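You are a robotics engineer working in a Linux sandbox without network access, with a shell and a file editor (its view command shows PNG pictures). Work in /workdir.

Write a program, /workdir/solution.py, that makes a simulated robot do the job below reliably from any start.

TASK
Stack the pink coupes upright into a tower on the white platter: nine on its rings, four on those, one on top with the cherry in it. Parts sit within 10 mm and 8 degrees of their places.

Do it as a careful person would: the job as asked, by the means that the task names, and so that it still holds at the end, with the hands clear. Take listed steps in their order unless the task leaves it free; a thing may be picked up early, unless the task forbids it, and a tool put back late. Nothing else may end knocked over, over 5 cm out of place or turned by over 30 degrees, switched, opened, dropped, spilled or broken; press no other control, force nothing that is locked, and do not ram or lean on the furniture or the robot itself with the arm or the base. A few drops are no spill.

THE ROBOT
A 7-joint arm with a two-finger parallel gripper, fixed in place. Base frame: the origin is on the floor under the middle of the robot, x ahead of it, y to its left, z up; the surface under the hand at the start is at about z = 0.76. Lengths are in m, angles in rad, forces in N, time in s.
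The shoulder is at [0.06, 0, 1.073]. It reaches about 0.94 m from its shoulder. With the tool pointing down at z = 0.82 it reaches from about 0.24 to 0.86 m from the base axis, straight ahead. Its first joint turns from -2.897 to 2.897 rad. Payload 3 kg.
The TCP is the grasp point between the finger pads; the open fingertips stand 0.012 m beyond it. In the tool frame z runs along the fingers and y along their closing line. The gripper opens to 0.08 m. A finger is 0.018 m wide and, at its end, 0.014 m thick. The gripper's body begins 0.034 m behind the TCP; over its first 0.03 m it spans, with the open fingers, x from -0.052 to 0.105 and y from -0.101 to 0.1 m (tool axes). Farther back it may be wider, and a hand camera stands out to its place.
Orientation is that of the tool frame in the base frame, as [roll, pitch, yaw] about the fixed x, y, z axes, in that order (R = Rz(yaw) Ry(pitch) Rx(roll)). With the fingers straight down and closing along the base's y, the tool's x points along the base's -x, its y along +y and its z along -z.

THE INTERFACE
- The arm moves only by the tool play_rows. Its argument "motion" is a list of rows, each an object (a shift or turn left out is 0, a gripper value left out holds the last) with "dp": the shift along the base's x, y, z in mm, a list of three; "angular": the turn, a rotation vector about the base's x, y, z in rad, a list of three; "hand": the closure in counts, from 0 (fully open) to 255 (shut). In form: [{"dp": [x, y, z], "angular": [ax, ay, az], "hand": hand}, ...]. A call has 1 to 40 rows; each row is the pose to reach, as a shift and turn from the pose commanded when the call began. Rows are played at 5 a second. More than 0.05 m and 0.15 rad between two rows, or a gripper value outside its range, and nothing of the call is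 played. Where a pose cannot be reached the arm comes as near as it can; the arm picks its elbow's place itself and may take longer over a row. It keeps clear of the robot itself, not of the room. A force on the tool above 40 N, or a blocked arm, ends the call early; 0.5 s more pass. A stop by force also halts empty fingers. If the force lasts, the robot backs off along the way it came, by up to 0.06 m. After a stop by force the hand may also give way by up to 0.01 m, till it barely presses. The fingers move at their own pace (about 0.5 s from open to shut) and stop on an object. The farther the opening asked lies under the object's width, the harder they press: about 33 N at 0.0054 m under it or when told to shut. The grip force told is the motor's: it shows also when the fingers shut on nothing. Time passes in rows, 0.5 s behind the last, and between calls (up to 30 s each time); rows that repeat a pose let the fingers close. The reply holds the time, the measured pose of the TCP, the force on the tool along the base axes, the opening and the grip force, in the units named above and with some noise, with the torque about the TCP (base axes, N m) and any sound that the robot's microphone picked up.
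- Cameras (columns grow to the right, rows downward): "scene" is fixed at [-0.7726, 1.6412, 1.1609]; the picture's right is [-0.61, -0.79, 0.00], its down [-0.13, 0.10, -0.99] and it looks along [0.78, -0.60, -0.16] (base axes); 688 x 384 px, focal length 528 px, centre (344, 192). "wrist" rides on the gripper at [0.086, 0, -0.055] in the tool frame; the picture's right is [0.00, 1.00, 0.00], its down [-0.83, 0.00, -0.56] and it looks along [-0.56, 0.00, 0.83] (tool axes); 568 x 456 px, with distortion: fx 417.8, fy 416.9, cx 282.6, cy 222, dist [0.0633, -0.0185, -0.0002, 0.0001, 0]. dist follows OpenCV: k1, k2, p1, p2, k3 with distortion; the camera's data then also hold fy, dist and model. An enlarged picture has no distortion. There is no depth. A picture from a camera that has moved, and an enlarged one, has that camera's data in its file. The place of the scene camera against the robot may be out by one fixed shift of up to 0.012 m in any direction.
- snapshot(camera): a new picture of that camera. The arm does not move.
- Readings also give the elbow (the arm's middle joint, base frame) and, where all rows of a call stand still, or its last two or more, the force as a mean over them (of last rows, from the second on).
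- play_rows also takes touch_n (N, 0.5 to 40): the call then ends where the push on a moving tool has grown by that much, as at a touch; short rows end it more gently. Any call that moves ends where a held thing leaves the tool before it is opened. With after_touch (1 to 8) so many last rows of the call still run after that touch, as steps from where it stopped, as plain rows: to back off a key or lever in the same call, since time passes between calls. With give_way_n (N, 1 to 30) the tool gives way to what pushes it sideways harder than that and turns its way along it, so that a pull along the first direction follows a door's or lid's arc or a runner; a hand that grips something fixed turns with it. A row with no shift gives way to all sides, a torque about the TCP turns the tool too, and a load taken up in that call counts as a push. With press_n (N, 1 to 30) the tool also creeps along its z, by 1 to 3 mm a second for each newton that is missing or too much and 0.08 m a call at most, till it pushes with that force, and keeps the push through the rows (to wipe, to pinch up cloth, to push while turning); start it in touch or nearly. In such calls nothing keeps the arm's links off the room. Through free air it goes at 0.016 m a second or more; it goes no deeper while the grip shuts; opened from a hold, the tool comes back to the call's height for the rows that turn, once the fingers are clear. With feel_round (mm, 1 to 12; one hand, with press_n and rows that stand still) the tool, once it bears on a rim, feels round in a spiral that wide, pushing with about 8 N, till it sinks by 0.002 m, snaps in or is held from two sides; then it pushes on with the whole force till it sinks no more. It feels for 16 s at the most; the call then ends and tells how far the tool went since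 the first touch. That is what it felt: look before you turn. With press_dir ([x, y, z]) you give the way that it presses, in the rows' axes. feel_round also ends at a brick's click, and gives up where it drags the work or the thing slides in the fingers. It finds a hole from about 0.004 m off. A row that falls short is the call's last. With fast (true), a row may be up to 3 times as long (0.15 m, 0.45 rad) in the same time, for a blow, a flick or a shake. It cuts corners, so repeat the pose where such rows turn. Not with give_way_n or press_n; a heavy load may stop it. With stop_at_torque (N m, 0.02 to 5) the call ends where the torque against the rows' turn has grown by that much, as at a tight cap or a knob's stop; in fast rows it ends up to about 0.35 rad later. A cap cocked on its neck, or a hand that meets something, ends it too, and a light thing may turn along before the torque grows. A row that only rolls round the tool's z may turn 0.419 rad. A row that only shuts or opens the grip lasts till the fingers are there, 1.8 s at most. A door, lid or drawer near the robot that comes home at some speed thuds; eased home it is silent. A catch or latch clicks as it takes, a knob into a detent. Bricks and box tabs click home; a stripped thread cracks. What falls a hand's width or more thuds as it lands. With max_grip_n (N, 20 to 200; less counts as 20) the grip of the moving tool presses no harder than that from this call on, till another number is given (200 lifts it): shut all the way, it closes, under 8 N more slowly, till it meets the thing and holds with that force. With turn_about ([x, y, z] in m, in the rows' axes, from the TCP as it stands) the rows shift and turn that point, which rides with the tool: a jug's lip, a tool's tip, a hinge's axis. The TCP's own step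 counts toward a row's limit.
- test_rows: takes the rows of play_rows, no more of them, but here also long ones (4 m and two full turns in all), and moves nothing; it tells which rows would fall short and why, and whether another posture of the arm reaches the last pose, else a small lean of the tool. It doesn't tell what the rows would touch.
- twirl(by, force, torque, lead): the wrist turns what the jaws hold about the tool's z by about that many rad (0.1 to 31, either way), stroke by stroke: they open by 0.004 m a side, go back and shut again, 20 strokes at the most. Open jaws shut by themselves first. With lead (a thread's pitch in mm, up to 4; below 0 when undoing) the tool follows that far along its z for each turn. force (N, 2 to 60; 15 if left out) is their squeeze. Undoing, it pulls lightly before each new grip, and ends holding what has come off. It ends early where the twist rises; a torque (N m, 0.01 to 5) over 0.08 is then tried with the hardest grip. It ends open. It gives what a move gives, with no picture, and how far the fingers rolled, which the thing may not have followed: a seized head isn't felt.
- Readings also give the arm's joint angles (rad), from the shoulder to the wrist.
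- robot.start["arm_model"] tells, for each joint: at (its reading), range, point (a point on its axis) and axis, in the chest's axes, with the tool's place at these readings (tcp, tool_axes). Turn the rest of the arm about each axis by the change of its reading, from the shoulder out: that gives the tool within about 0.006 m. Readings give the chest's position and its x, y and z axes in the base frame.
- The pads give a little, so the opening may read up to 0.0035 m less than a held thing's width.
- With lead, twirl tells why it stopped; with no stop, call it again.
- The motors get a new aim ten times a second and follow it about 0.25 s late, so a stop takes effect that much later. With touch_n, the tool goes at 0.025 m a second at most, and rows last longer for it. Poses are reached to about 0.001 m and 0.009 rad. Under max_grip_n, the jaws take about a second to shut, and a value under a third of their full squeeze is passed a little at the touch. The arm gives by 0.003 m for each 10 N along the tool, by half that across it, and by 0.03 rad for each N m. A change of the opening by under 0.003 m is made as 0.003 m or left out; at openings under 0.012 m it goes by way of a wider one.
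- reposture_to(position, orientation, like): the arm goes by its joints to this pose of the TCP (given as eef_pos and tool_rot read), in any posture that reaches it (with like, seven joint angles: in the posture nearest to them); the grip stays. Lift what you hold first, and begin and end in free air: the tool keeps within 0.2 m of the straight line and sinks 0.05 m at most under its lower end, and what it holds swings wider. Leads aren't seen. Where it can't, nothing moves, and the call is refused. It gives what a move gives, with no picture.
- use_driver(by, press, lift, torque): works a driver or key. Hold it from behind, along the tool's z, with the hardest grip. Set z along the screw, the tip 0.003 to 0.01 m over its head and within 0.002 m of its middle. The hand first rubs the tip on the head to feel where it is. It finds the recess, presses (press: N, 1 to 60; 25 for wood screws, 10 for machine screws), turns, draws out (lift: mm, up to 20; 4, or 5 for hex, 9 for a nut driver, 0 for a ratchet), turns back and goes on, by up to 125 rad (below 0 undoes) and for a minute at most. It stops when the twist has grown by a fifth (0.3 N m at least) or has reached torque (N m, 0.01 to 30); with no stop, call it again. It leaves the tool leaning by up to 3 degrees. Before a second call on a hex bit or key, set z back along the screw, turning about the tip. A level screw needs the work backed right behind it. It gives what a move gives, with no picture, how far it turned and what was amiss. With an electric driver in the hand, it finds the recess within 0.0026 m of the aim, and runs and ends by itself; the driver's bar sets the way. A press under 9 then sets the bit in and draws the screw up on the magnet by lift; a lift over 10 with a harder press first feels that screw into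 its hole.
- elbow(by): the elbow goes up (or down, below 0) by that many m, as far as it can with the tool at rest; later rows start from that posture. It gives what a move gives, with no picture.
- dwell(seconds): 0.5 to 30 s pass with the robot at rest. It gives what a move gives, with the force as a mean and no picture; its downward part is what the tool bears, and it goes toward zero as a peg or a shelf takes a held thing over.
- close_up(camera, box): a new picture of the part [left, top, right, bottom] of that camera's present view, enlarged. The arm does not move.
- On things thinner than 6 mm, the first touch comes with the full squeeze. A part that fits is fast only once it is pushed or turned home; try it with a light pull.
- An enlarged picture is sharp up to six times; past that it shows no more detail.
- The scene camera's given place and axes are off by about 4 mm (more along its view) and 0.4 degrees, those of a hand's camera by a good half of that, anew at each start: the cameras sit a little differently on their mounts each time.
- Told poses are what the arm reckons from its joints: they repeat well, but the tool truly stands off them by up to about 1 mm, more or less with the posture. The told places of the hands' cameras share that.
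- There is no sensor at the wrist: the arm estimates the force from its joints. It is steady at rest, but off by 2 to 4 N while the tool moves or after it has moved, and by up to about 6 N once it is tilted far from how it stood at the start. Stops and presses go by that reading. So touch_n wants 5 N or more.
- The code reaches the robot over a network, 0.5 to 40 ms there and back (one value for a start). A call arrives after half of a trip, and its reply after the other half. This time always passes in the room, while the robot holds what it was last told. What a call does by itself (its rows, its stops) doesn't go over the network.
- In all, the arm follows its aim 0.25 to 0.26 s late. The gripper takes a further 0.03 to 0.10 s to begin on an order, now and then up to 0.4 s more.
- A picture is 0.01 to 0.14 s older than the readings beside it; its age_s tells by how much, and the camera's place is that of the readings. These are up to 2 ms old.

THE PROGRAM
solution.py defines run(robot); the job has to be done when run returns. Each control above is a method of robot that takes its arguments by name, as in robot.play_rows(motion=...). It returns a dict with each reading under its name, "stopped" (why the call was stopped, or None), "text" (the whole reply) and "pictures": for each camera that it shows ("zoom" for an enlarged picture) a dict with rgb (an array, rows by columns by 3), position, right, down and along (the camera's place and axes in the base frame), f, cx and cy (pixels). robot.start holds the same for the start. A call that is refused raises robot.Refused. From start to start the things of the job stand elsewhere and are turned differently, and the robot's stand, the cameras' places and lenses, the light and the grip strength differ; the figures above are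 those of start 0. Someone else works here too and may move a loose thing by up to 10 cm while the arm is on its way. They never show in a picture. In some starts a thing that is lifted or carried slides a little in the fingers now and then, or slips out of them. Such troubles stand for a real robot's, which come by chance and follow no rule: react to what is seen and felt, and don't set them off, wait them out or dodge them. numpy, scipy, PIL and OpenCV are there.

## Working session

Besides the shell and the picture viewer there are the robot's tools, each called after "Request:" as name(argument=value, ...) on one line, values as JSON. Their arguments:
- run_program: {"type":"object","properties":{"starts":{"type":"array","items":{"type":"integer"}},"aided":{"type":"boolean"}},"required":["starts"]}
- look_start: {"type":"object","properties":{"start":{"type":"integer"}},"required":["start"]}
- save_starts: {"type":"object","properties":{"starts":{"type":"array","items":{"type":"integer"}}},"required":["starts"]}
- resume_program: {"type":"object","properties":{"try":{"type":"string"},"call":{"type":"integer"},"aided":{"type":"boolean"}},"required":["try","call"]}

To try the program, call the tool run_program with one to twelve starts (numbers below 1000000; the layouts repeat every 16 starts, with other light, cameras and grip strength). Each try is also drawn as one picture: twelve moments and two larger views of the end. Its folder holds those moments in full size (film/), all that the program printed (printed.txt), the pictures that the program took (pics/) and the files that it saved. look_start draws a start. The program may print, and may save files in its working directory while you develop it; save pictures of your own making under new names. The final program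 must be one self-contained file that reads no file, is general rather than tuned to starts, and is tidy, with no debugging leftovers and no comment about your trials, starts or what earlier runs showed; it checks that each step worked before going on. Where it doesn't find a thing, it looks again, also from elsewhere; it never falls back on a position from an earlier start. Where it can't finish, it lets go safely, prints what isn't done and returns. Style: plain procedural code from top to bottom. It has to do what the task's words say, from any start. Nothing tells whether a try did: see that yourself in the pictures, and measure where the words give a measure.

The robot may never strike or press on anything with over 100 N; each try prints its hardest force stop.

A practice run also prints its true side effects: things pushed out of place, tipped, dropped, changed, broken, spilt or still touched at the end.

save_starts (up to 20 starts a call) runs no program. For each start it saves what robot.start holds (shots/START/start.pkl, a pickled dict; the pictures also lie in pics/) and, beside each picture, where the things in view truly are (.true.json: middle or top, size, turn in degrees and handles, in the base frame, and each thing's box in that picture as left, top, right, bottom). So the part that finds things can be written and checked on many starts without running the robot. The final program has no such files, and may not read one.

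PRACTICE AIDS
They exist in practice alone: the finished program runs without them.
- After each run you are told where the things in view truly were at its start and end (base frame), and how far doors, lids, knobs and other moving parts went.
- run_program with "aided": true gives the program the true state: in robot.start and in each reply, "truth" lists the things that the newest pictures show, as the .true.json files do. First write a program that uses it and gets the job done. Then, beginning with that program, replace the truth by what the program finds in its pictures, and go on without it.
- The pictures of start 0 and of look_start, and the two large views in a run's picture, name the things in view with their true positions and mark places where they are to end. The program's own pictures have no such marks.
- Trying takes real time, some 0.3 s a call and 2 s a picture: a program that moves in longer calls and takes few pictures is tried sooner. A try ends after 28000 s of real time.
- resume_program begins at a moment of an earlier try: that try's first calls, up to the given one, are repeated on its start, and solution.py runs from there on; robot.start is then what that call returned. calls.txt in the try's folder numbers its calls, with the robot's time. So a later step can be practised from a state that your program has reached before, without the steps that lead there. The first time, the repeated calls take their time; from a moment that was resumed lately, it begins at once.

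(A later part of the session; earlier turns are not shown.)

Request:
run_program(starts=[124,125,126,127,128,129,130,131,132,133,134,135], aided=false)

```text
start 124: the program ran to its end; ended at 638 s after 381 calls; force stops 0; side effects: none; picture: runs/029_start124/film.png
truly, at the start (base frame, m): white platter middle [0.349, 0.532, 0.767], turned 139.0 degrees; pink coupe glass middle [-0.074, 0.763, 0.807], turned -45.0 degrees; pink coupe glass middle [-0.012, 0.701, 0.807], turned -45.0 degrees; pink coupe glass middle [0.05, 0.639, 0.807], turned -45.0 degrees; pink coupe glass middle [0.112, 0.576, 0.807], turned -45.0 degrees; pink coupe glass middle [-0.003, 0.816, 0.807], turned -175.0 degrees; pink coupe glass middle [0.118, 0.706, 0.807], turned -45.0 degrees; pink coupe glass middle [0.18, 0.623, 0.807], turned 61.0 degrees; pink coupe glass middle [0.455, 0.234, 0.807], turned -45.0 degrees; pink coupe glass middle [0.508, 0.155, 0.807], turned -45.0 degrees; pink coupe glass middle [0.579, 0.11, 0.807], turned -45.0 degrees; pink coupe glass middle [0.46, 0.364, 0.807], turned -45.0 degrees; pink coupe glass middle [0.523, 0.302, 0.807], turned -45.0 degrees; pink coupe glass middle [0.585, 0.24, 0.807], turned -45.0 degrees; pink coupe glass middle [0.647, 0.177, 0.807], turned -45.0 degrees; cocktail cherry middle [0.392, 0.296, 0.776], turned -45.0 degrees
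truly, at the end (base frame, m): white platter middle [0.349, 0.532, 0.767], turned 139.0 degrees; pink coupe glass middle [0.302, 0.529, 0.892], turned -41.0 degrees; pink coupe glass middle [0.346, 0.581, 0.892], turned -47.0 degrees; pink coupe glass middle [0.356, 0.439, 0.807], turned -42.0 degrees; pink coupe glass middle [0.256, 0.527, 0.807], turned -31.0 degrees; pink coupe glass middle [0.352, 0.486, 0.892], turned -175.0 degrees; pink coupe glass middle [0.396, 0.535, 0.892], turned -37.0 degrees; pink coupe glass middle [0.306, 0.483, 0.807], turned 76.0 degrees; pink coupe glass middle [0.342, 0.627, 0.807], turned 19.0 degrees; pink coupe glass middle [0.348, 0.533, 0.976], turned 24.0 degrees; pink coupe glass middle [0.393, 0.583, 0.807], turned 37.0 degrees; pink coupe glass middle [0.3, 0.575, 0.807], turned 42.0 degrees; pink coupe glass middle [0.443, 0.541, 0.807], turned 41.0 degrees; pink coupe glass middle [0.349, 0.532, 0.807], turned 39.0 degrees; pink coupe glass middle [0.399, 0.491, 0.807], turned 32.0 degrees; cocktail cherry middle [0.348, 0.532, 1.0], turned -43.0 degrees
A coupe slipped out of the fingers.
The tower stands, with the cherry in the top coupe.

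start 125: the program ran to its end; ended at 607 s after 363 calls; force stops 0; side effects: none; picture: runs/029_start125/film.png
truly, at the start (base frame, m): white platter middle [0.303, 0.563, 0.767], turned -47.0 degrees; pink coupe glass middle [-0.104, 0.809, 0.807], turned -45.0 degrees; pink coupe glass middle [-0.041, 0.747, 0.807], turned -45.0 degrees; pink coupe glass middle [0.021, 0.685, 0.807], turned -45.0 degrees; pink coupe glass middle [0.084, 0.623, 0.807], turned -45.0 degrees; pink coupe glass middle [0.008, 0.838, 0.807], turned -178.0 degrees; pink coupe glass middle [0.089, 0.754, 0.807], turned -45.0 degrees; pink coupe glass middle [0.152, 0.692, 0.807], turned -45.0 degrees; pink coupe glass middle [0.412, 0.274, 0.807], turned -65.0 degrees; pink coupe glass middle [0.475, 0.197, 0.807], turned -45.0 degrees; pink coupe glass middle [0.537, 0.135, 0.807], turned -45.0 degrees; pink coupe glass middle [0.417, 0.389, 0.807], turned -45.0 degrees; pink coupe glass middle [0.479, 0.327, 0.807], turned -45.0 degrees; pink coupe glass middle [0.542, 0.265, 0.807], turned -45.0 degrees; pink coupe glass middle [0.605, 0.204, 0.807], turned -45.0 degrees; cocktail cherry middle [0.37, 0.333, 0.775], turned 10.0 degrees
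truly, at the end (base frame, m): white platter middle [0.303, 0.563, 0.767], turned -47.0 degrees; pink coupe glass middle [0.302, 0.516, 0.892], turned -58.0 degrees; pink coupe glass middle [0.257, 0.566, 0.892], turned -54.0 degrees; pink coupe glass middle [0.3, 0.469, 0.807], turned -50.0 degrees; pink coupe glass middle [0.254, 0.518, 0.807], turned -45.0 degrees; pink coupe glass middle [0.303, 0.564, 0.976], turned 176.0 degrees; pink coupe glass middle [0.35, 0.563, 0.892], turned -45.0 degrees; pink coupe glass middle [0.305, 0.611, 0.892], turned -40.0 degrees; pink coupe glass middle [0.306, 0.657, 0.807], turned -15.0 degrees; pink coupe glass middle [0.351, 0.609, 0.807], turned 33.0 degrees; pink coupe glass middle [0.258, 0.613, 0.807], turned 27.0 degrees; pink coupe glass middle [0.395, 0.561, 0.807], turned -34.0 degrees; pink coupe glass middle [0.303, 0.565, 0.807], turned 35.0 degrees; pink coupe glass middle [0.21, 0.569, 0.807], turned 35.0 degrees; pink coupe glass middle [0.348, 0.515, 0.807], turned 23.0 degrees; cocktail cherry middle [0.302, 0.564, 1.0], turned 43.0 degrees
The tower stands, with the cherry in the top coupe.

start 126: the program ran to its end; ended at 649 s after 387 calls; force stops 0; side effects: none; picture: runs/029_start126/film.png
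truly, at the start (base frame, m): white platter middle [0.342, 0.598, 0.767], turned -41.0 degrees; pink coupe glass middle [-0.084, 0.829, 0.807], turned -44.0 degrees; pink coupe glass middle [-0.021, 0.767, 0.807], turned -44.0 degrees; pink coupe glass middle [0.043, 0.706, 0.807], turned -44.0 degrees; pink coupe glass middle [0.106, 0.645, 0.807], turned -44.0 degrees; pink coupe glass middle [0.037, 0.83, 0.807], turned 49.0 degrees; pink coupe glass middle [0.109, 0.776, 0.807], turned -44.0 degrees; pink coupe glass middle [0.191, 0.712, 0.807], turned 160.0 degrees; pink coupe glass middle [0.474, 0.307, 0.807], turned 43.0 degrees; pink coupe glass middle [0.517, 0.243, 0.807], turned -45.0 degrees; pink coupe glass middle [0.579, 0.18, 0.807], turned -45.0 degrees; pink coupe glass middle [0.46, 0.435, 0.807], turned -45.0 degrees; pink coupe glass middle [0.523, 0.373, 0.807], turned -45.0 degrees; pink coupe glass middle [0.597, 0.317, 0.807], turned 130.0 degrees; pink coupe glass middle [0.647, 0.248, 0.807], turned -45.0 degrees; cocktail cherry middle [0.411, 0.372, 0.775], turned 45.0 degrees
truly, at the end (base frame, m): white platter middle [0.342, 0.598, 0.767], turned -41.0 degrees; pink coupe glass middle [0.296, 0.596, 0.892], turned -50.0 degrees; pink coupe glass middle [0.348, 0.507, 0.807], turned -51.0 degrees; pink coupe glass middle [0.342, 0.598, 0.976], turned -43.0 degrees; pink coupe glass middle [0.392, 0.555, 0.807], turned -36.0 degrees; pink coupe glass middle [0.388, 0.602, 0.892], turned 87.0 degrees; pink coupe glass middle [0.339, 0.645, 0.892], turned -37.0 degrees; pink coupe glass middle [0.298, 0.549, 0.807], turned 174.0 degrees; pink coupe glass middle [0.336, 0.693, 0.807], turned 61.0 degrees; pink coupe glass middle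 [0.345, 0.552, 0.892], turned 25.0 degrees; pink coupe glass middle [0.386, 0.648, 0.807], turned 29.0 degrees; pink coupe glass middle [0.292, 0.642, 0.807], turned -29.0 degrees; pink coupe glass middle [0.436, 0.604, 0.807], turned 24.0 degrees; pink coupe glass middle [0.341, 0.601, 0.807], turned -131.0 degrees; pink coupe glass middle [0.249, 0.593, 0.807], turned 25.0 degrees; cocktail cherry middle [0.343, 0.599, 1.0], turned 51.0 degrees
A coupe slipped out of the fingers.
A coupe slipped out of the fingers.
The tower stands, with the cherry in the top coupe.

start 127: the program ran to its end; ended at 609 s after 362 calls; force stops 0; side effects: none; picture: runs/029_start127/film.png
truly, at the start (base frame, m): white platter middle [0.689, 0.156, 0.767], turned -97.0 degrees; pink coupe glass middle [0.487, 0.642, 0.807], turned -90.0 degrees; pink coupe glass middle [0.487, 0.554, 0.807], turned -90.0 degrees; pink coupe glass middle [0.487, 0.466, 0.807], turned -90.0 degrees; pink coupe glass middle [0.487, 0.378, 0.807], turned -90.0 degrees; pink coupe glass middle [0.579, 0.586, 0.807], turned 6.0 degrees; pink coupe glass middle [0.583, 0.466, 0.807], turned -90.0 degrees; pink coupe glass middle [0.583, 0.378, 0.807], turned -90.0 degrees; pink coupe glass middle [0.502, -0.13, 0.807], turned -90.0 degrees; pink coupe glass middle [0.503, -0.218, 0.807], turned -90.0 degrees; pink coupe glass middle [0.503, -0.306, 0.807], turned -90.0 degrees; pink coupe glass middle [0.614, -0.04, 0.807], turned 10.0 degrees; pink coupe glass middle [0.598, -0.13, 0.807], turned -90.0 degrees; pink coupe glass middle [0.599, -0.218, 0.807], turned -90.0 degrees; pink coupe glass middle [0.599, -0.306, 0.807], turned -90.0 degrees; cocktail cherry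 middle [0.518, -0.018, 0.775], turned 140.0 degrees
truly, at the end (base frame, m): white platter middle [0.69, 0.155, 0.767], turned -97.0 degrees; pink coupe glass middle [0.654, 0.127, 0.892], turned -107.0 degrees; pink coupe glass middle [0.72, 0.12, 0.892], turned -104.0 degrees; pink coupe glass middle [0.618, 0.097, 0.807], turned -99.0 degrees; pink coupe glass middle [0.632, 0.229, 0.807], turned -93.0 degrees; pink coupe glass middle [0.69, 0.155, 0.976], turned -5.0 degrees; pink coupe glass middle [0.661, 0.193, 0.892], turned -93.0 degrees; pink coupe glass middle [0.727, 0.185, 0.892], turned -88.0 degrees; pink coupe glass middle [0.764, 0.214, 0.807], turned -15.0 degrees; pink coupe glass middle [0.757, 0.149, 0.807], turned -15.0 degrees; pink coupe glass middle [0.698, 0.221, 0.807], turned -16.0 degrees; pink coupe glass middle [0.689, 0.156, 0.807], turned 53.0 degrees; pink coupe glass middle [0.749, 0.084, 0.807], turned -12.0 degrees; pink coupe glass middle [0.684, 0.092, 0.807], turned -14.0 degrees; pink coupe glass middle [0.626, 0.164, 0.807], turned -22.0 degrees; cocktail cherry middle [0.692, 0.157, 1.0], turned -114.0 degrees
The tower stands, with the cherry in the top coupe.

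start 128: the program ran to its end; ended at 638 s after 383 calls; force stops 0; side effects: none; picture: runs/029_start128/film.png
truly, at the start (base frame, m): white platter middle [0.432, 0.55, 0.767], turned -44.0 degrees; pink coupe glass middle [0.001, 0.771, 0.807], turned -45.0 degrees; pink coupe glass middle [0.062, 0.709, 0.807], turned -45.0 degrees; pink coupe glass middle [0.124, 0.646, 0.807], turned -45.0 degrees; pink coupe glass middle [0.197, 0.588, 0.807], turned 160.0 degrees; pink coupe glass middle [0.133, 0.798, 0.807], turned -79.0 degrees; pink coupe glass middle [0.193, 0.714, 0.807], turned -45.0 degrees; pink coupe glass middle [0.269, 0.657, 0.807], turned 148.0 degrees; pink coupe glass middle [0.533, 0.24, 0.807], turned -46.0 degrees; pink coupe glass middle [0.594, 0.176, 0.807], turned -46.0 degrees; pink coupe glass middle [0.654, 0.112, 0.807], turned -46.0 degrees; pink coupe glass middle [0.542, 0.37, 0.807], turned -46.0 degrees; pink coupe glass middle [0.603, 0.306, 0.807], turned -46.0 degrees; pink coupe glass middle [0.663, 0.242, 0.807], turned -46.0 degrees; pink coupe glass middle [0.724, 0.178, 0.807], turned -46.0 degrees; cocktail cherry middle [0.493, 0.292, 0.775], turned 50.0 degrees
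truly, at the end (base frame, m): white platter middle [0.432, 0.55, 0.767], turned -44.0 degrees; pink coupe glass middle [0.433, 0.504, 0.892], turned -48.0 degrees; pink coupe glass middle [0.479, 0.552, 0.892], turned -44.0 degrees; pink coupe glass middle [0.386, 0.504, 0.807], turned -39.0 degrees; pink coupe glass middle [0.384, 0.598, 0.807], turned 174.0 degrees; pink coupe glass middle [0.433, 0.551, 0.976], turned -73.0 degrees; pink coupe glass middle [0.386, 0.551, 0.892], turned -34.0 degrees; pink coupe glass middle [0.432, 0.598, 0.892], turned 167.0 degrees; pink coupe glass middle [0.479, 0.599, 0.807], turned 18.0 degrees; pink coupe glass middle [0.431, 0.646, 0.807], turned 37.0 degrees; pink coupe glass middle [0.526, 0.553, 0.807], turned 34.0 degrees; pink coupe glass middle [0.433, 0.552, 0.807], turned 37.0 degrees; pink coupe glass middle [0.339, 0.55, 0.807], turned 34.0 degrees; pink coupe glass middle [0.48, 0.506, 0.807], turned 38.0 degrees; pink coupe glass middle [0.435, 0.457, 0.807], turned 29.0 degrees; cocktail cherry middle [0.433, 0.552, 1.0], turned 71.0 degrees
The tower stands, with the cherry in the top coupe.

start 129: the program ran to its end; ended at 614 s after 369 calls; force stops 0; side effects: none; picture: runs/029_start129/film.png
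truly, at the start (base frame, m): white platter middle [0.562, 0.124, 0.767], turned -91.0 degrees; pink coupe glass middle [0.391, 0.589, 0.807], turned -93.0 degrees; pink coupe glass middle [0.386, 0.501, 0.807], turned -93.0 degrees; pink coupe glass middle [0.381, 0.414, 0.807], turned -93.0 degrees; pink coupe glass middle [0.377, 0.326, 0.807], turned -93.0 degrees; pink coupe glass middle [0.496, 0.535, 0.807], turned 140.0 degrees; pink coupe glass middle [0.474, 0.443, 0.807], turned -17.0 degrees; pink coupe glass middle [0.472, 0.321, 0.807], turned -93.0 degrees; pink coupe glass middle [0.387, -0.156, 0.807], turned -90.0 degrees; pink coupe glass middle [0.387, -0.244, 0.807], turned -90.0 degrees; pink coupe glass middle [0.387, -0.332, 0.807], turned -90.0 degrees; pink coupe glass middle [0.483, -0.068, 0.807], turned -90.0 degrees; pink coupe glass middle [0.483, -0.156, 0.807], turned -90.0 degrees; pink coupe glass middle [0.483, -0.244, 0.807], turned -90.0 degrees; pink coupe glass middle [0.483, -0.332, 0.807], turned -90.0 degrees; cocktail cherry middle [0.376, -0.046, 0.775], turned 18.0 degrees
truly, at the end (base frame, m): white platter middle [0.562, 0.124, 0.767], turned -91.0 degrees; pink coupe glass middle [0.563, 0.124, 0.976], turned -108.0 degrees; pink coupe glass middle [0.595, 0.092, 0.892], turned -106.0 degrees; pink coupe glass middle [0.496, 0.06, 0.807], turned -101.0 degrees; pink coupe glass middle [0.563, 0.125, 0.807], turned -94.0 degrees; pink coupe glass middle [0.529, 0.092, 0.892], turned 134.0 degrees; pink coupe glass middle [0.531, 0.158, 0.892], turned -20.0 degrees; pink coupe glass middle [0.496, 0.125, 0.807], turned -86.0 degrees; pink coupe glass middle [0.63, 0.191, 0.807], turned -10.0 degrees; pink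 coupe glass middle [0.63, 0.125, 0.807], turned -8.0 degrees; pink coupe glass middle [0.499, 0.193, 0.807], turned 0.0 degrees; pink coupe glass middle [0.564, 0.191, 0.807], turned -11.0 degrees; pink coupe glass middle [0.628, 0.058, 0.807], turned -10.0 degrees; pink coupe glass middle [0.562, 0.06, 0.807], turned -10.0 degrees; pink coupe glass middle [0.597, 0.158, 0.892], turned -7.0 degrees; cocktail cherry middle [0.564, 0.124, 1.0], turned 114.0 degrees
The tower stands, with the cherry in the top coupe.

start 130: the program ran to its end; ended at 623 s after 365 calls; force stops 0; side effects: none; picture: runs/029_start130/film.png
truly, at the start (base frame, m): white platter middle [0.424, 0.541, 0.767], turned -40.0 degrees; pink coupe glass middle [-0.004, 0.763, 0.807], turned -45.0 degrees; pink coupe glass middle [0.121, 0.753, 0.807], turned 134.0 degrees; pink coupe glass middle [0.121, 0.639, 0.807], turned -45.0 degrees; pink coupe glass middle [0.183, 0.576, 0.807], turned -45.0 degrees; pink coupe glass middle [0.079, 0.839, 0.807], turned 136.0 degrees; pink coupe glass middle [0.189, 0.706, 0.807], turned -45.0 degrees; pink coupe glass middle [0.251, 0.644, 0.807], turned -45.0 degrees; pink coupe glass middle [0.525, 0.234, 0.807], turned -45.0 degrees; pink coupe glass middle [0.588, 0.172, 0.807], turned -45.0 degrees; pink coupe glass middle [0.65, 0.11, 0.807], turned -45.0 degrees; pink coupe glass middle [0.531, 0.364, 0.807], turned -45.0 degrees; pink coupe glass middle [0.593, 0.302, 0.807], turned -45.0 degrees; pink coupe glass middle [0.655, 0.24, 0.807], turned -45.0 degrees; pink coupe glass middle [0.718, 0.178, 0.807], turned -45.0 degrees; cocktail cherry middle [0.476, 0.313, 0.775], turned 55.0 degrees
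truly, at the end (base frame, m): white platter middle [0.425, 0.541, 0.767], turned -40.0 degrees; pink coupe glass middle [0.429, 0.497, 0.892], turned -44.0 degrees; pink coupe glass middle [0.377, 0.538, 0.892], turned 144.0 degrees; pink coupe glass middle [0.475, 0.499, 0.807], turned -35.0 degrees; pink coupe glass middle [0.374, 0.584, 0.807], turned -33.0 degrees; pink coupe glass middle [0.424, 0.541, 0.976], turned 143.0 degrees; pink coupe glass middle [0.472, 0.545, 0.892], turned -49.0 degrees; pink coupe glass middle [0.433, 0.449, 0.807], turned -34.0 degrees; pink coupe glass middle [0.417, 0.635, 0.807], turned 44.0 degrees; pink coupe glass middle [0.468, 0.594, 0.807], turned 43.0 degrees; pink coupe glass middle [0.425, 0.542, 0.807], turned 40.0 degrees; pink coupe glass middle [0.518, 0.55, 0.807], turned 43.0 degrees; pink coupe glass middle [0.332, 0.534, 0.807], turned 41.0 degrees; pink coupe glass middle [0.382, 0.492, 0.807], turned 39.0 degrees; pink coupe glass middle [0.42, 0.588, 0.892], turned 35.0 degrees; cocktail cherry middle [0.424, 0.543, 1.0], turned 58.0 degrees
The tower stands, with the cherry in the top coupe.

start 131: the program ran to its end; ended at 615 s after 364 calls; force stops 0; side effects: none; picture: runs/029_start131/film.png
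truly, at the start (base frame, m): white platter middle [0.51, 0.561, 0.767], turned -41.0 degrees; pink coupe glass middle [0.07, 0.768, 0.807], turned -45.0 degrees; pink coupe glass middle [0.132, 0.706, 0.807], turned -45.0 degrees; pink coupe glass middle [0.195, 0.644, 0.807], turned -45.0 degrees; pink coupe glass middle [0.257, 0.582, 0.807], turned -45.0 degrees; pink coupe glass middle [0.147, 0.833, 0.807], turned -65.0 degrees; pink coupe glass middle [0.262, 0.712, 0.807], turned -45.0 degrees; pink coupe glass middle [0.325, 0.65, 0.807], turned -45.0 degrees; pink coupe glass middle [0.599, 0.236, 0.807], turned -44.0 degrees; pink coupe glass middle [0.662, 0.175, 0.807], turned -44.0 degrees; pink coupe glass middle [0.726, 0.114, 0.807], turned -44.0 degrees; pink coupe glass middle [0.581, 0.358, 0.807], turned -6.0 degrees; pink coupe glass middle [0.665, 0.305, 0.807], turned -44.0 degrees; pink coupe glass middle [0.729, 0.245, 0.807], turned -44.0 degrees; pink coupe glass middle [0.792, 0.184, 0.807], turned -44.0 degrees; cocktail cherry middle [0.535, 0.297, 0.776], turned -44.0 degrees
truly, at the end (base frame, m): white platter middle [0.51, 0.561, 0.767], turned -41.0 degrees; pink coupe glass middle [0.513, 0.515, 0.892], turned -41.0 degrees; pink coupe glass middle [0.516, 0.469, 0.807], turned -35.0 degrees; pink coupe glass middle [0.511, 0.561, 0.807], turned -34.0 degrees; pink coupe glass middle [0.554, 0.611, 0.807], turned -33.0 degrees; pink coupe glass middle [0.51, 0.562, 0.976], turned -56.0 degrees; pink coupe glass middle [0.556, 0.565, 0.892], turned -25.0 degrees; pink coupe glass middle [0.466, 0.512, 0.807], turned -34.0 degrees; pink coupe glass middle [0.504, 0.655, 0.807], turned 41.0 degrees; pink coupe glass middle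 [0.461, 0.606, 0.807], turned 39.0 degrees; pink coupe glass middle [0.417, 0.556, 0.807], turned 40.0 degrees; pink coupe glass middle [0.602, 0.568, 0.807], turned 53.0 degrees; pink coupe glass middle [0.559, 0.519, 0.807], turned 39.0 degrees; pink coupe glass middle [0.506, 0.609, 0.892], turned 40.0 degrees; pink coupe glass middle [0.464, 0.56, 0.892], turned 36.0 degrees; cocktail cherry middle [0.511, 0.562, 1.0], turned -24.0 degrees
The tower stands, with the cherry in the top coupe.

start 132: the program ran to its end; ended at 617 s after 374 calls; force stops 0; side effects: none; picture: runs/029_start132/film.png
truly, at the start (base frame, m): white platter middle [0.559, -0.304, 0.767], turned -135.0 degrees; pink coupe glass middle [0.764, 0.142, 0.807], turned -138.0 degrees; pink coupe glass middle [0.698, 0.083, 0.807], turned -138.0 degrees; pink coupe glass middle [0.633, 0.024, 0.807], turned -138.0 degrees; pink coupe glass middle [0.567, -0.034, 0.807], turned -138.0 degrees; pink coupe glass middle [0.819, 0.062, 0.807], turned 169.0 degrees; pink coupe glass middle [0.697, -0.047, 0.807], turned -138.0 degrees; pink coupe glass middle [0.631, -0.106, 0.807], turned -138.0 degrees; pink coupe glass middle [0.234, -0.384, 0.807], turned -135.0 degrees; pink coupe glass middle [0.172, -0.446, 0.807], turned -135.0 degrees; pink coupe glass middle [0.11, -0.508, 0.807], turned -135.0 degrees; pink coupe glass middle [0.342, -0.366, 0.807], turned 158.0 degrees; pink coupe glass middle [0.302, -0.452, 0.807], turned -135.0 degrees; pink coupe glass middle [0.24, -0.514, 0.807], turned -135.0 degrees; pink coupe glass middle [0.178, -0.576, 0.807], turned -135.0 degrees; glass tray middle [0.697, 0.018, 0.766], turned -138.0 degrees
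truly, at the end (base frame, m): white platter middle [0.559, -0.304, 0.767], turned -135.0 degrees; pink coupe glass middle [0.561, -0.258, 0.892], turned -150.0 degrees; pink coupe glass middle [0.559, -0.351, 0.892], turned -145.0 degrees; pink coupe glass middle [0.511, -0.351, 0.807], turned -141.0 degrees; pink coupe glass middle [0.606, -0.258, 0.807], turned -135.0 degrees; pink coupe glass middle [0.512, -0.304, 0.892], turned 165.0 degrees; pink coupe glass middle [0.606, -0.305, 0.892], turned -135.0 degrees; pink coupe glass middle [0.512, -0.258, 0.807], turned -128.0 degrees; pink coupe glass middle [0.559, -0.304, 0.976], turned -66.0 degrees; pink coupe glass middle [0.653, -0.304, 0.807], turned -54.0 degrees; pink coupe glass middle [0.56, -0.397, 0.807], turned -51.0 degrees; pink coupe glass middle [0.605, -0.351, 0.807], turned -149.0 degrees; pink coupe glass middle [0.559, -0.305, 0.807], turned -53.0 degrees; pink coupe glass middle [0.559, -0.211, 0.807], turned -55.0 degrees; pink coupe glass middle [0.466, -0.303, 0.807], turned -56.0 degrees; cocktail cherry middle [0.559, -0.305, 1.0], turned -113.0 degrees
A coupe slipped out of the fingers.
The tower stands, with the cherry in the top coupe.

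start 133: the program ran to its end; ended at 748 s after 445 calls; force stops 0; side effects: none; picture: runs/029_start133/film.png
truly, at the start (base frame, m): white platter middle [0.368, 0.553, 0.767], turned -47.0 degrees; pink coupe glass middle [-0.074, 0.763, 0.807], turned -45.0 degrees; pink coupe glass middle [-0.012, 0.701, 0.807], turned -45.0 degrees; pink coupe glass middle [0.05, 0.639, 0.807], turned -45.0 degrees; pink coupe glass middle [0.127, 0.573, 0.807], turned -98.0 degrees; pink coupe glass middle [0.056, 0.769, 0.807], turned -45.0 degrees; pink coupe glass middle [0.118, 0.706, 0.807], turned -45.0 degrees; pink coupe glass middle [0.19, 0.654, 0.807], turned -105.0 degrees; pink coupe glass middle [0.455, 0.234, 0.807], turned -45.0 degrees; pink coupe glass middle [0.517, 0.172, 0.807], turned -45.0 degrees; pink coupe glass middle [0.579, 0.11, 0.807], turned -45.0 degrees; pink coupe glass middle [0.448, 0.353, 0.807], turned -170.0 degrees; pink coupe glass middle [0.523, 0.302, 0.807], turned -45.0 degrees; pink coupe glass middle [0.585, 0.24, 0.807], turned -45.0 degrees; pink coupe glass middle [0.647, 0.177, 0.807], turned -45.0 degrees; cocktail cherry middle [0.392, 0.296, 0.776], turned -45.0 degrees
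truly, at the end (base frame, m): white platter middle [0.368, 0.553, 0.767], turned -47.0 degrees; pink coupe glass middle [0.321, 0.554, 0.892], turned -57.0 degrees; pink coupe glass middle [0.367, 0.507, 0.892], turned -49.0 degrees; pink coupe glass middle [0.366, 0.459, 0.807], turned -47.0 degrees; pink coupe glass middle [0.275, 0.557, 0.807], turned -93.0 degrees; pink coupe glass middle [0.415, 0.553, 0.892], turned -47.0 degrees; pink coupe glass middle [0.37, 0.599, 0.892], turned -51.0 degrees; pink coupe glass middle [0.369, 0.552, 0.976], turned -102.0 degrees; pink coupe glass middle [0.371, 0.646, 0.807], turned 33.0 degrees; pink coupe glass middle [0.417, 0.6, 0.807], turned 34.0 degrees; pink coupe glass middle [0.461, 0.55, 0.807], turned 32.0 degrees; pink coupe glass middle [0.322, 0.602, 0.807], turned -104.0 degrees; pink coupe glass middle [0.368, 0.552, 0.807], turned 35.0 degrees; pink coupe glass middle [0.414, 0.506, 0.807], turned 34.0 degrees; pink coupe glass middle [0.321, 0.508, 0.807], turned 26.0 degrees; cocktail cherry middle [0.368, 0.552, 1.0], turned -25.0 degrees
A coupe slipped out of the fingers.
A coupe slipped out of the fingers.
The tower stands, with the cherry in the top coupe.

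start 134: the program ran to its end; ended at 615 s after 363 calls; force stops 0; side effects: none; picture: runs/029_start134/film.png
truly, at the start (base frame, m): white platter middle [0.339, 0.453, 0.767], turned -45.0 degrees; pink coupe glass middle [-0.108, 0.658, 0.807], turned -48.0 degrees; pink coupe glass middle [-0.066, 0.582, 0.807], turned -153.0 degrees; pink coupe glass middle [0.01, 0.528, 0.807], turned -48.0 degrees; pink coupe glass middle [0.07, 0.463, 0.807], turned -48.0 degrees; pink coupe glass middle [-0.041, 0.703, 0.807], turned 48.0 degrees; pink coupe glass middle [0.066, 0.6, 0.807], turned 91.0 degrees; pink coupe glass middle [0.141, 0.528, 0.807], turned -48.0 degrees; pink coupe glass middle [0.423, 0.13, 0.807], turned -47.0 degrees; pink coupe glass middle [0.483, 0.066, 0.807], turned -47.0 degrees; pink coupe glass middle [0.543, 0.002, 0.807], turned -47.0 degrees; pink coupe glass middle [0.432, 0.26, 0.807], turned -47.0 degrees; pink coupe glass middle [0.493, 0.196, 0.807], turned -47.0 degrees; pink coupe glass middle [0.553, 0.132, 0.807], turned -47.0 degrees; pink coupe glass middle [0.613, 0.068, 0.807], turned -47.0 degrees; cocktail cherry middle [0.344, 0.2, 0.775], turned -53.0 degrees
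truly, at the end (base frame, m): white platter middle [0.339, 0.453, 0.767], turned -45.0 degrees; pink coupe glass middle [0.339, 0.407, 0.892], turned -37.0 degrees; pink coupe glass middle [0.386, 0.456, 0.892], turned -166.0 degrees; pink coupe glass middle [0.293, 0.407, 0.807], turned -53.0 degrees; pink coupe glass middle [0.433, 0.454, 0.807], turned -46.0 degrees; pink coupe glass middle [0.34, 0.454, 0.976], turned 41.0 degrees; pink coupe glass middle [0.292, 0.453, 0.892], turned 92.0 degrees; pink coupe glass middle [0.339, 0.36, 0.807], turned -39.0 degrees; pink coupe glass middle [0.339, 0.546, 0.807], turned 33.0 degrees; pink coupe glass middle [0.386, 0.501, 0.807], turned 35.0 degrees; pink coupe glass middle [0.247, 0.455, 0.807], turned 43.0 degrees; pink coupe glass middle [0.293, 0.5, 0.807], turned 34.0 degrees; pink coupe glass middle [0.339, 0.454, 0.807], turned 34.0 degrees; pink coupe glass middle [0.386, 0.406, 0.807], turned 34.0 degrees; pink coupe glass middle [0.339, 0.501, 0.892], turned 37.0 degrees; cocktail cherry middle [0.34, 0.454, 1.0], turned 46.0 degrees
The tower stands, with the cherry in the top coupe.

start 135: the program ran to its end; ended at 627 s after 378 calls; force stops 0; side effects: none; picture: runs/029_start135/film.png
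truly, at the start (base frame, m): white platter middle [0.37, 0.497, 0.767], turned -45.0 degrees; pink coupe glass middle [-0.074, 0.692, 0.807], turned -45.0 degrees; pink coupe glass middle [-0.012, 0.63, 0.807], turned -45.0 degrees; pink coupe glass middle [0.05, 0.568, 0.807], turned -45.0 degrees; pink coupe glass middle [0.112, 0.506, 0.807], turned -45.0 degrees; pink coupe glass middle [0.066, 0.716, 0.807], turned 140.0 degrees; pink coupe glass middle [0.118, 0.636, 0.807], turned -45.0 degrees; pink coupe glass middle [0.18, 0.573, 0.807], turned -45.0 degrees; pink coupe glass middle [0.462, 0.175, 0.807], turned -45.0 degrees; pink coupe glass middle [0.525, 0.113, 0.807], turned -45.0 degrees; pink coupe glass middle [0.587, 0.051, 0.807], turned -45.0 degrees; pink coupe glass middle [0.467, 0.305, 0.807], turned -45.0 degrees; pink coupe glass middle [0.529, 0.243, 0.807], turned -45.0 degrees; pink coupe glass middle [0.592, 0.181, 0.807], turned -45.0 degrees; pink coupe glass middle [0.655, 0.119, 0.807], turned -45.0 degrees; cocktail cherry middle [0.399, 0.236, 0.776], turned -45.0 degrees
truly, at the end (base frame, m): white platter middle [0.37, 0.496, 0.767], turned -45.0 degrees; pink coupe glass middle [0.324, 0.498, 0.892], turned -56.0 degrees; pink coupe glass middle [0.37, 0.543, 0.892], turned -52.0 degrees; pink coupe glass middle [0.417, 0.451, 0.807], turned -46.0 degrees; pink coupe glass middle [0.324, 0.544, 0.807], turned -40.0 degrees; pink coupe glass middle [0.37, 0.451, 0.892], turned 140.0 degrees; pink coupe glass middle [0.417, 0.497, 0.892], turned -40.0 degrees; pink coupe glass middle [0.323, 0.451, 0.807], turned -38.0 degrees; pink coupe glass middle [0.371, 0.591, 0.807], turned 37.0 degrees; pink coupe glass middle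 [0.37, 0.498, 0.976], turned 22.0 degrees; pink coupe glass middle [0.372, 0.498, 0.807], turned 40.0 degrees; pink coupe glass middle [0.417, 0.544, 0.807], turned 33.0 degrees; pink coupe glass middle [0.464, 0.497, 0.807], turned 33.0 degrees; pink coupe glass middle [0.277, 0.498, 0.807], turned 36.0 degrees; pink coupe glass middle [0.37, 0.404, 0.807], turned 34.0 degrees; cocktail cherry middle [0.369, 0.497, 1.0], turned -22.0 degrees
The tower stands, with the cherry in the top coupe.
```

```bash
cd /workdir; ls runs/029_start133 runs/029_start133/film; cat runs/029_start133/printed.txt; head -5 runs/029_start133/calls.txt; grep -l "truly" -r runs/029_start133 | head; md5sum solution.py
```

```text
runs/029_start133:
calls.txt
film
film.png
pics
printed.txt
solution.py

runs/029_start133/film:
00_0s.png
01_27s.png
02_66s.png
03_90s.png
04_134s.png
05_169s.png
06_243s.png
07_304s.png
08_421s.png
09_524s.png
10_683s.png
11_748s.png
A coupe slipped out of the fingers.
A coupe slipped out of the fingers.
The tower stands, with the cherry in the top coupe.
1 3.7 s play_rows
2 3.8 s snapshot
3 5.4 s play_rows
4 7.2 s reposture_to
5 9.9 s play_rows
a9457f9e2097ca9553d88dc6f264d76e  solution.py
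```

View /workdir/runs/029_start133/film.png

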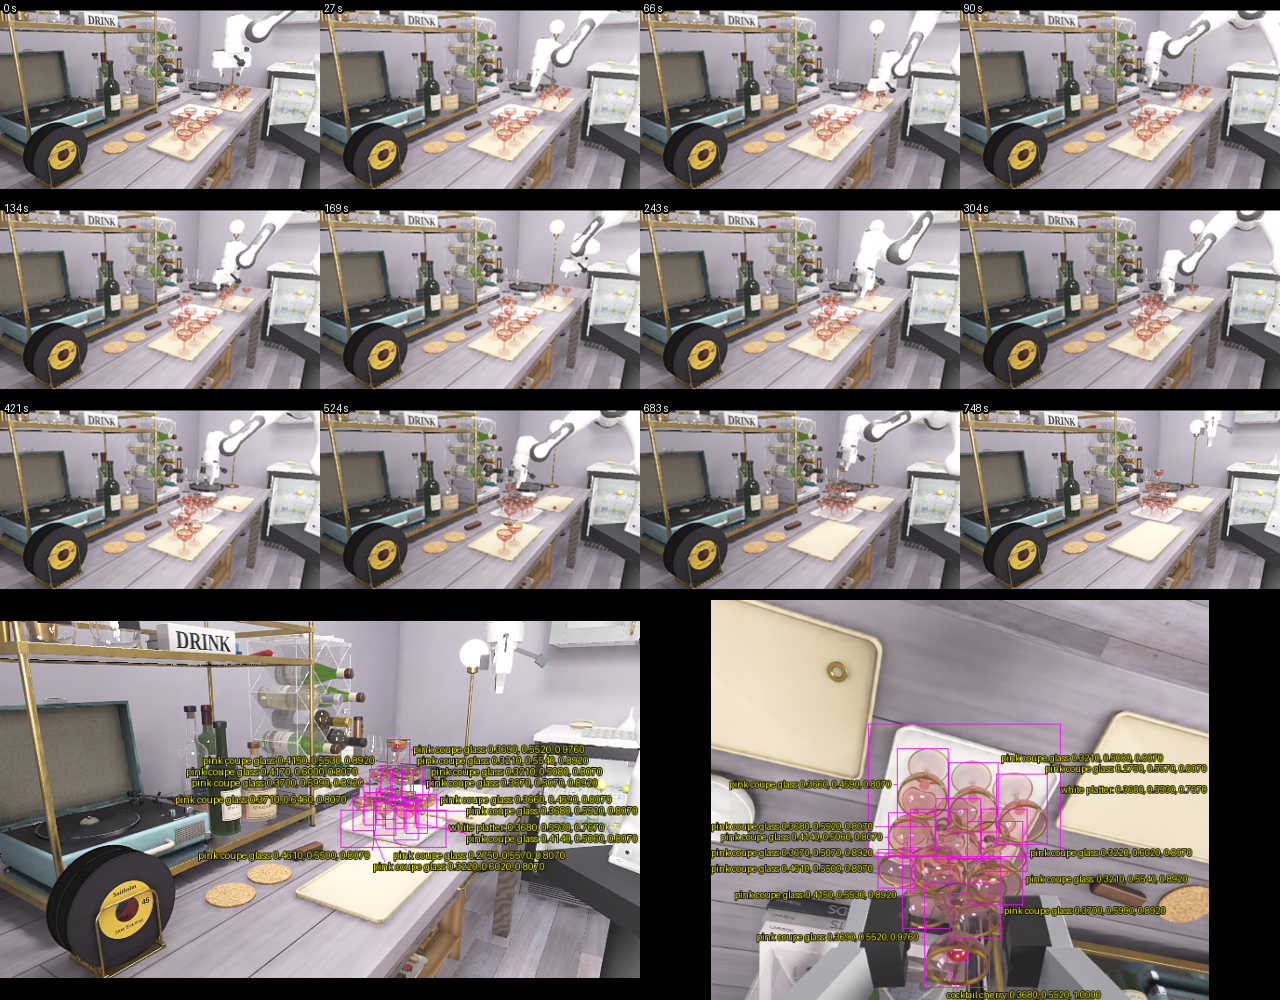

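```bash
cd /workdir && cat > tmp/meas.py <<'E'
import numpy as np
D={124:((.349,.532,139),".302 .529 1;.346 .581 1;.356 .439 0;.256 .527 0;.352 .486 1;.396 .535 1;.306 .483 0;.342 .627 0;.348 .533 2;.393 .583 0;.3 .575 0;.443 .541 0;.349 .532 0;.399 .491 0"),
125:((.303,.563,-47),".302 .516 1;.257 .566 1;.3 .469 0;.254 .518 0;.303 .564 2;.35 .563 1;.305 .611 1;.306 .657 0;.351 .609 0;.258 .613 0;.395 .561 0;.303 .565 0;.21 .569 0;.348 .515 0"),
126:((.342,.598,-41),".296 .596 1;.348 .507 0;.342 .598 2;.392 .555 0;.388 .602 1;.339 .645 1;.298 .549 0;.336 .693 0;.345 .552 1;.386 .648 0;.292 .642 0;.436 .604 0;.341 .601 0;.249 .593 0"),
127:((.69,.155,-97),".654 .127 1;.72 .12 1;.618 .097 0;.632 .229 0;.69 .155 2;.661 .193 1;.727 .185 1;.764 .214 0;.757 .149 0;.698 .221 0;.689 .156 0;.749 .084 0;.684 .092 0;.626 .164 0"),
128:((.432,.55,-44),".433 .504 1;.479 .552 1;.386 .504 0;.384 .598 0;.433 .551 2;.386 .551 1;.432 .598 1;.479 .599 0;.431 .646 0;.526 .553 0;.433 .552 0;.339 .55 0;.48 .506 0;.435 .457 0"),
129:((.562,.124,-91),".563 .124 2;.595 .092 1;.496 .06 0;.563 .125 0;.529 .092 1;.531 .158 1;.496 .125 0;.63 .191 0;.63 .125 0;.499 .193 0;.564 .191 0;.628 .058 0;.562 .06 0;.597 .158 1"),
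130:((.425,.541,-40),".429 .497 1;.377 .538 1;.475 .499 0;.374 .584 0;.424 .541 2;.472 .545 1;.433 .449 0;.417 .635 0;.468 .594 0;.425 .542 0;.518 .55 0;.332 .534 0;.382 .492 0;.42 .588 1"),
131:((.51,.561,-41),".513 .515 1;.516 .469 0;.511 .561 0;.554 .611 0;.51 .562 2;.556 .565 1;.466 .512 0;.504 .655 0;.461 .606 0;.417 .556 0;.602 .568 0;.559 .519 0;.506 .609 1;.464 .56 1"),
132:((.559,-.304,-135),".561 -.258 1;.559 -.351 1;.511 -.351 0;.606 -.258 0;.512 -.304 1;.606 -.305 1;.512 -.258 0;.559 -.304 2;.653 -.304 0;.56 -.397 0;.605 -.351 0;.559 -.305 0;.559 -.211 0;.466 -.303 0"),
133:((.368,.553,-47),".321 .554 1;.367 .507 1;.366 .459 0;.275 .557 0;.415 .553 1;.37 .599 1;.369 .552 2;.371 .646 0;.417 .6 0;.461 .55 0;.322 .602 0;.368 .552 0;.414 .506 0;.321 .508 0"),
134:((.339,.453,-45),".339 .407 1;.386 .456 1;.293 .407 0;.433 .454 0;.34 .454 2;.292 .453 1;.339 .36 0;.339 .546 0;.386 .501 0;.247 .455 0;.293 .5 0;.339 .454 0;.386 .406 0;.339 .501 1"),
135:((.37,.496,-45),".324 .498 1;.37 .543 1;.417 .451 0;.324 .544 0;.37 .451 1;.417 .497 1;.323 .451 0;.371 .591 0;.37 .498 2;.372 .498 0;.417 .544 0;.464 .497 0;.277 .498 0;.37 .404 0")}
for s,((x,y,a),t) in D.items():
    P=np.array([[float(v) for v in r.split()] for r in t.split(';')]); a=np.radians(a)
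    u,v=np.array([np.cos(a),np.sin(a)]),np.array([-np.sin(a),np.cos(a)]); e=[]
    for L,n in enumerate((3,2,1)):
        st=np.arange(n)-(n-1)/2
        e+=[np.linalg.norm(P[P[:,2]==L,:2]-([x,y]+.064*(i*u+j*v)),axis=1).min() for i in st for j in st]
    print(s,len(P),'worst place error mm %.1f'%(1000*max(e)))
E
python3 tmp/meas.py
python3 - <<'E'
from PIL import Image,ImageDraw
import glob
f=sorted(glob.glob('/workdir/runs/029_start133/pics/*_wrist.png'))
print(len(f))
sel=f[-40:-8:2]
W=Image.new('RGB',(4*340,4*273))
for k,p in enumerate(sel):
    im=Image.open(p).convert('RGB').resize((340,273)); ImageDraw.Draw(im).text((4,4),p.split('/')[-1],fill='yellow'); W.paste(im,(k%4*340,k//4*273))
W.save('/workdir/tmp/a.png')
E
```

```text
124 14 worst place error mm 4.8
125 14 worst place error mm 3.8
126 14 worst place error mm 4.7
127 14 worst place error mm 4.2
128 14 worst place error mm 5.5
129 14 worst place error mm 5.0
130 14 worst place error mm 4.4
131 14 worst place error mm 3.7
132 14 worst place error mm 3.5
133 14 worst place error mm 4.0
134 14 worst place error mm 3.6
135 14 worst place error mm 4.6
126
```

View /workdir/tmp/a.png

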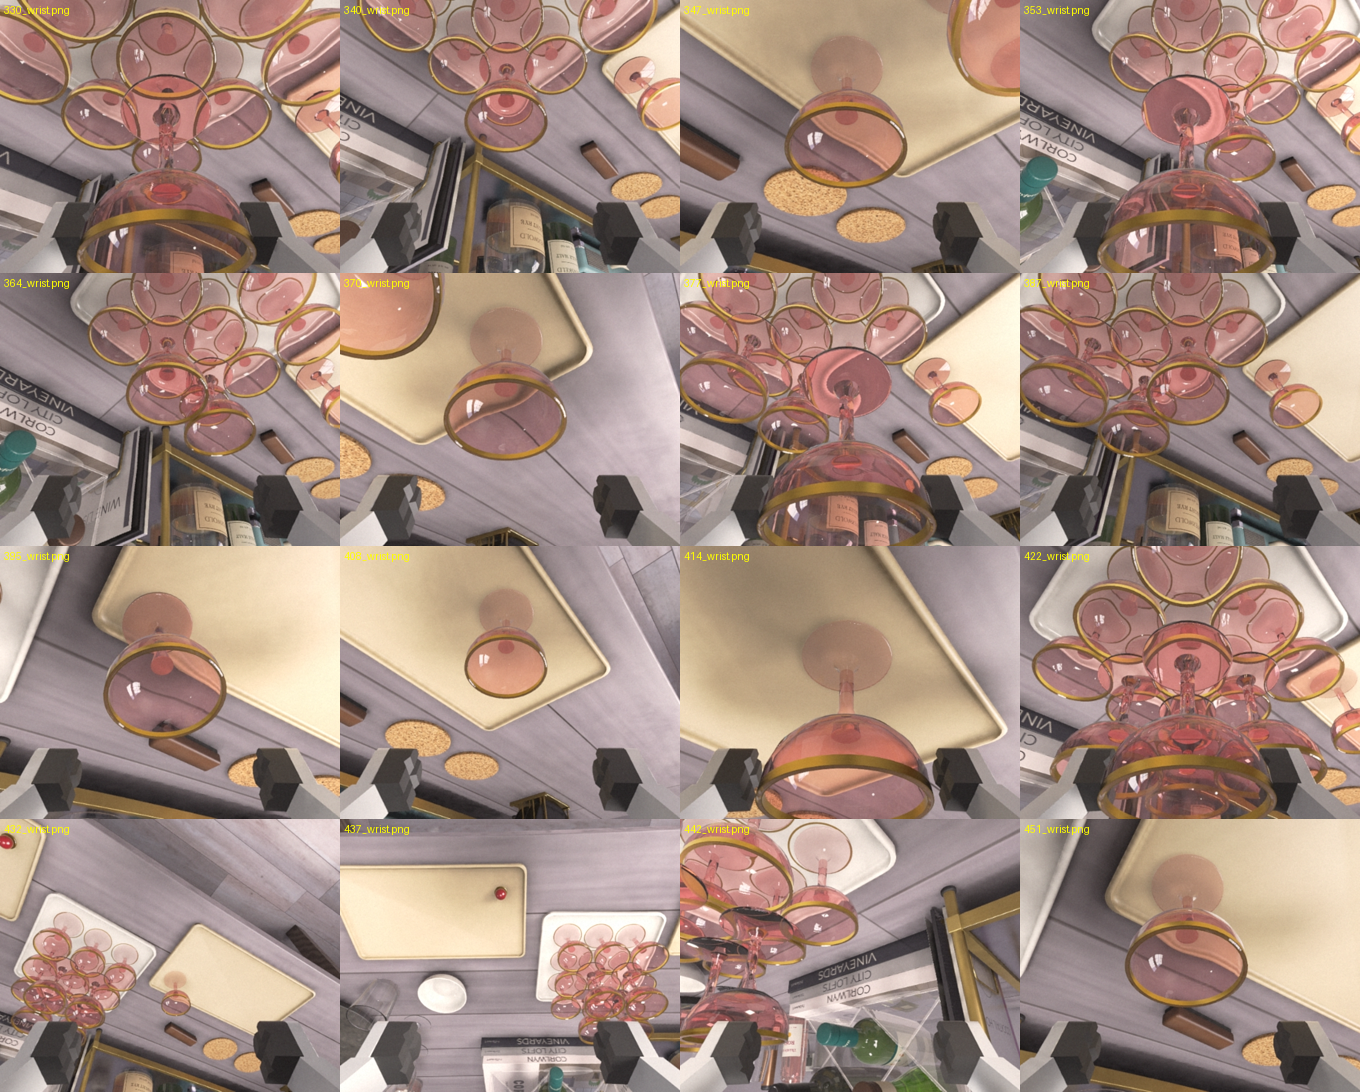

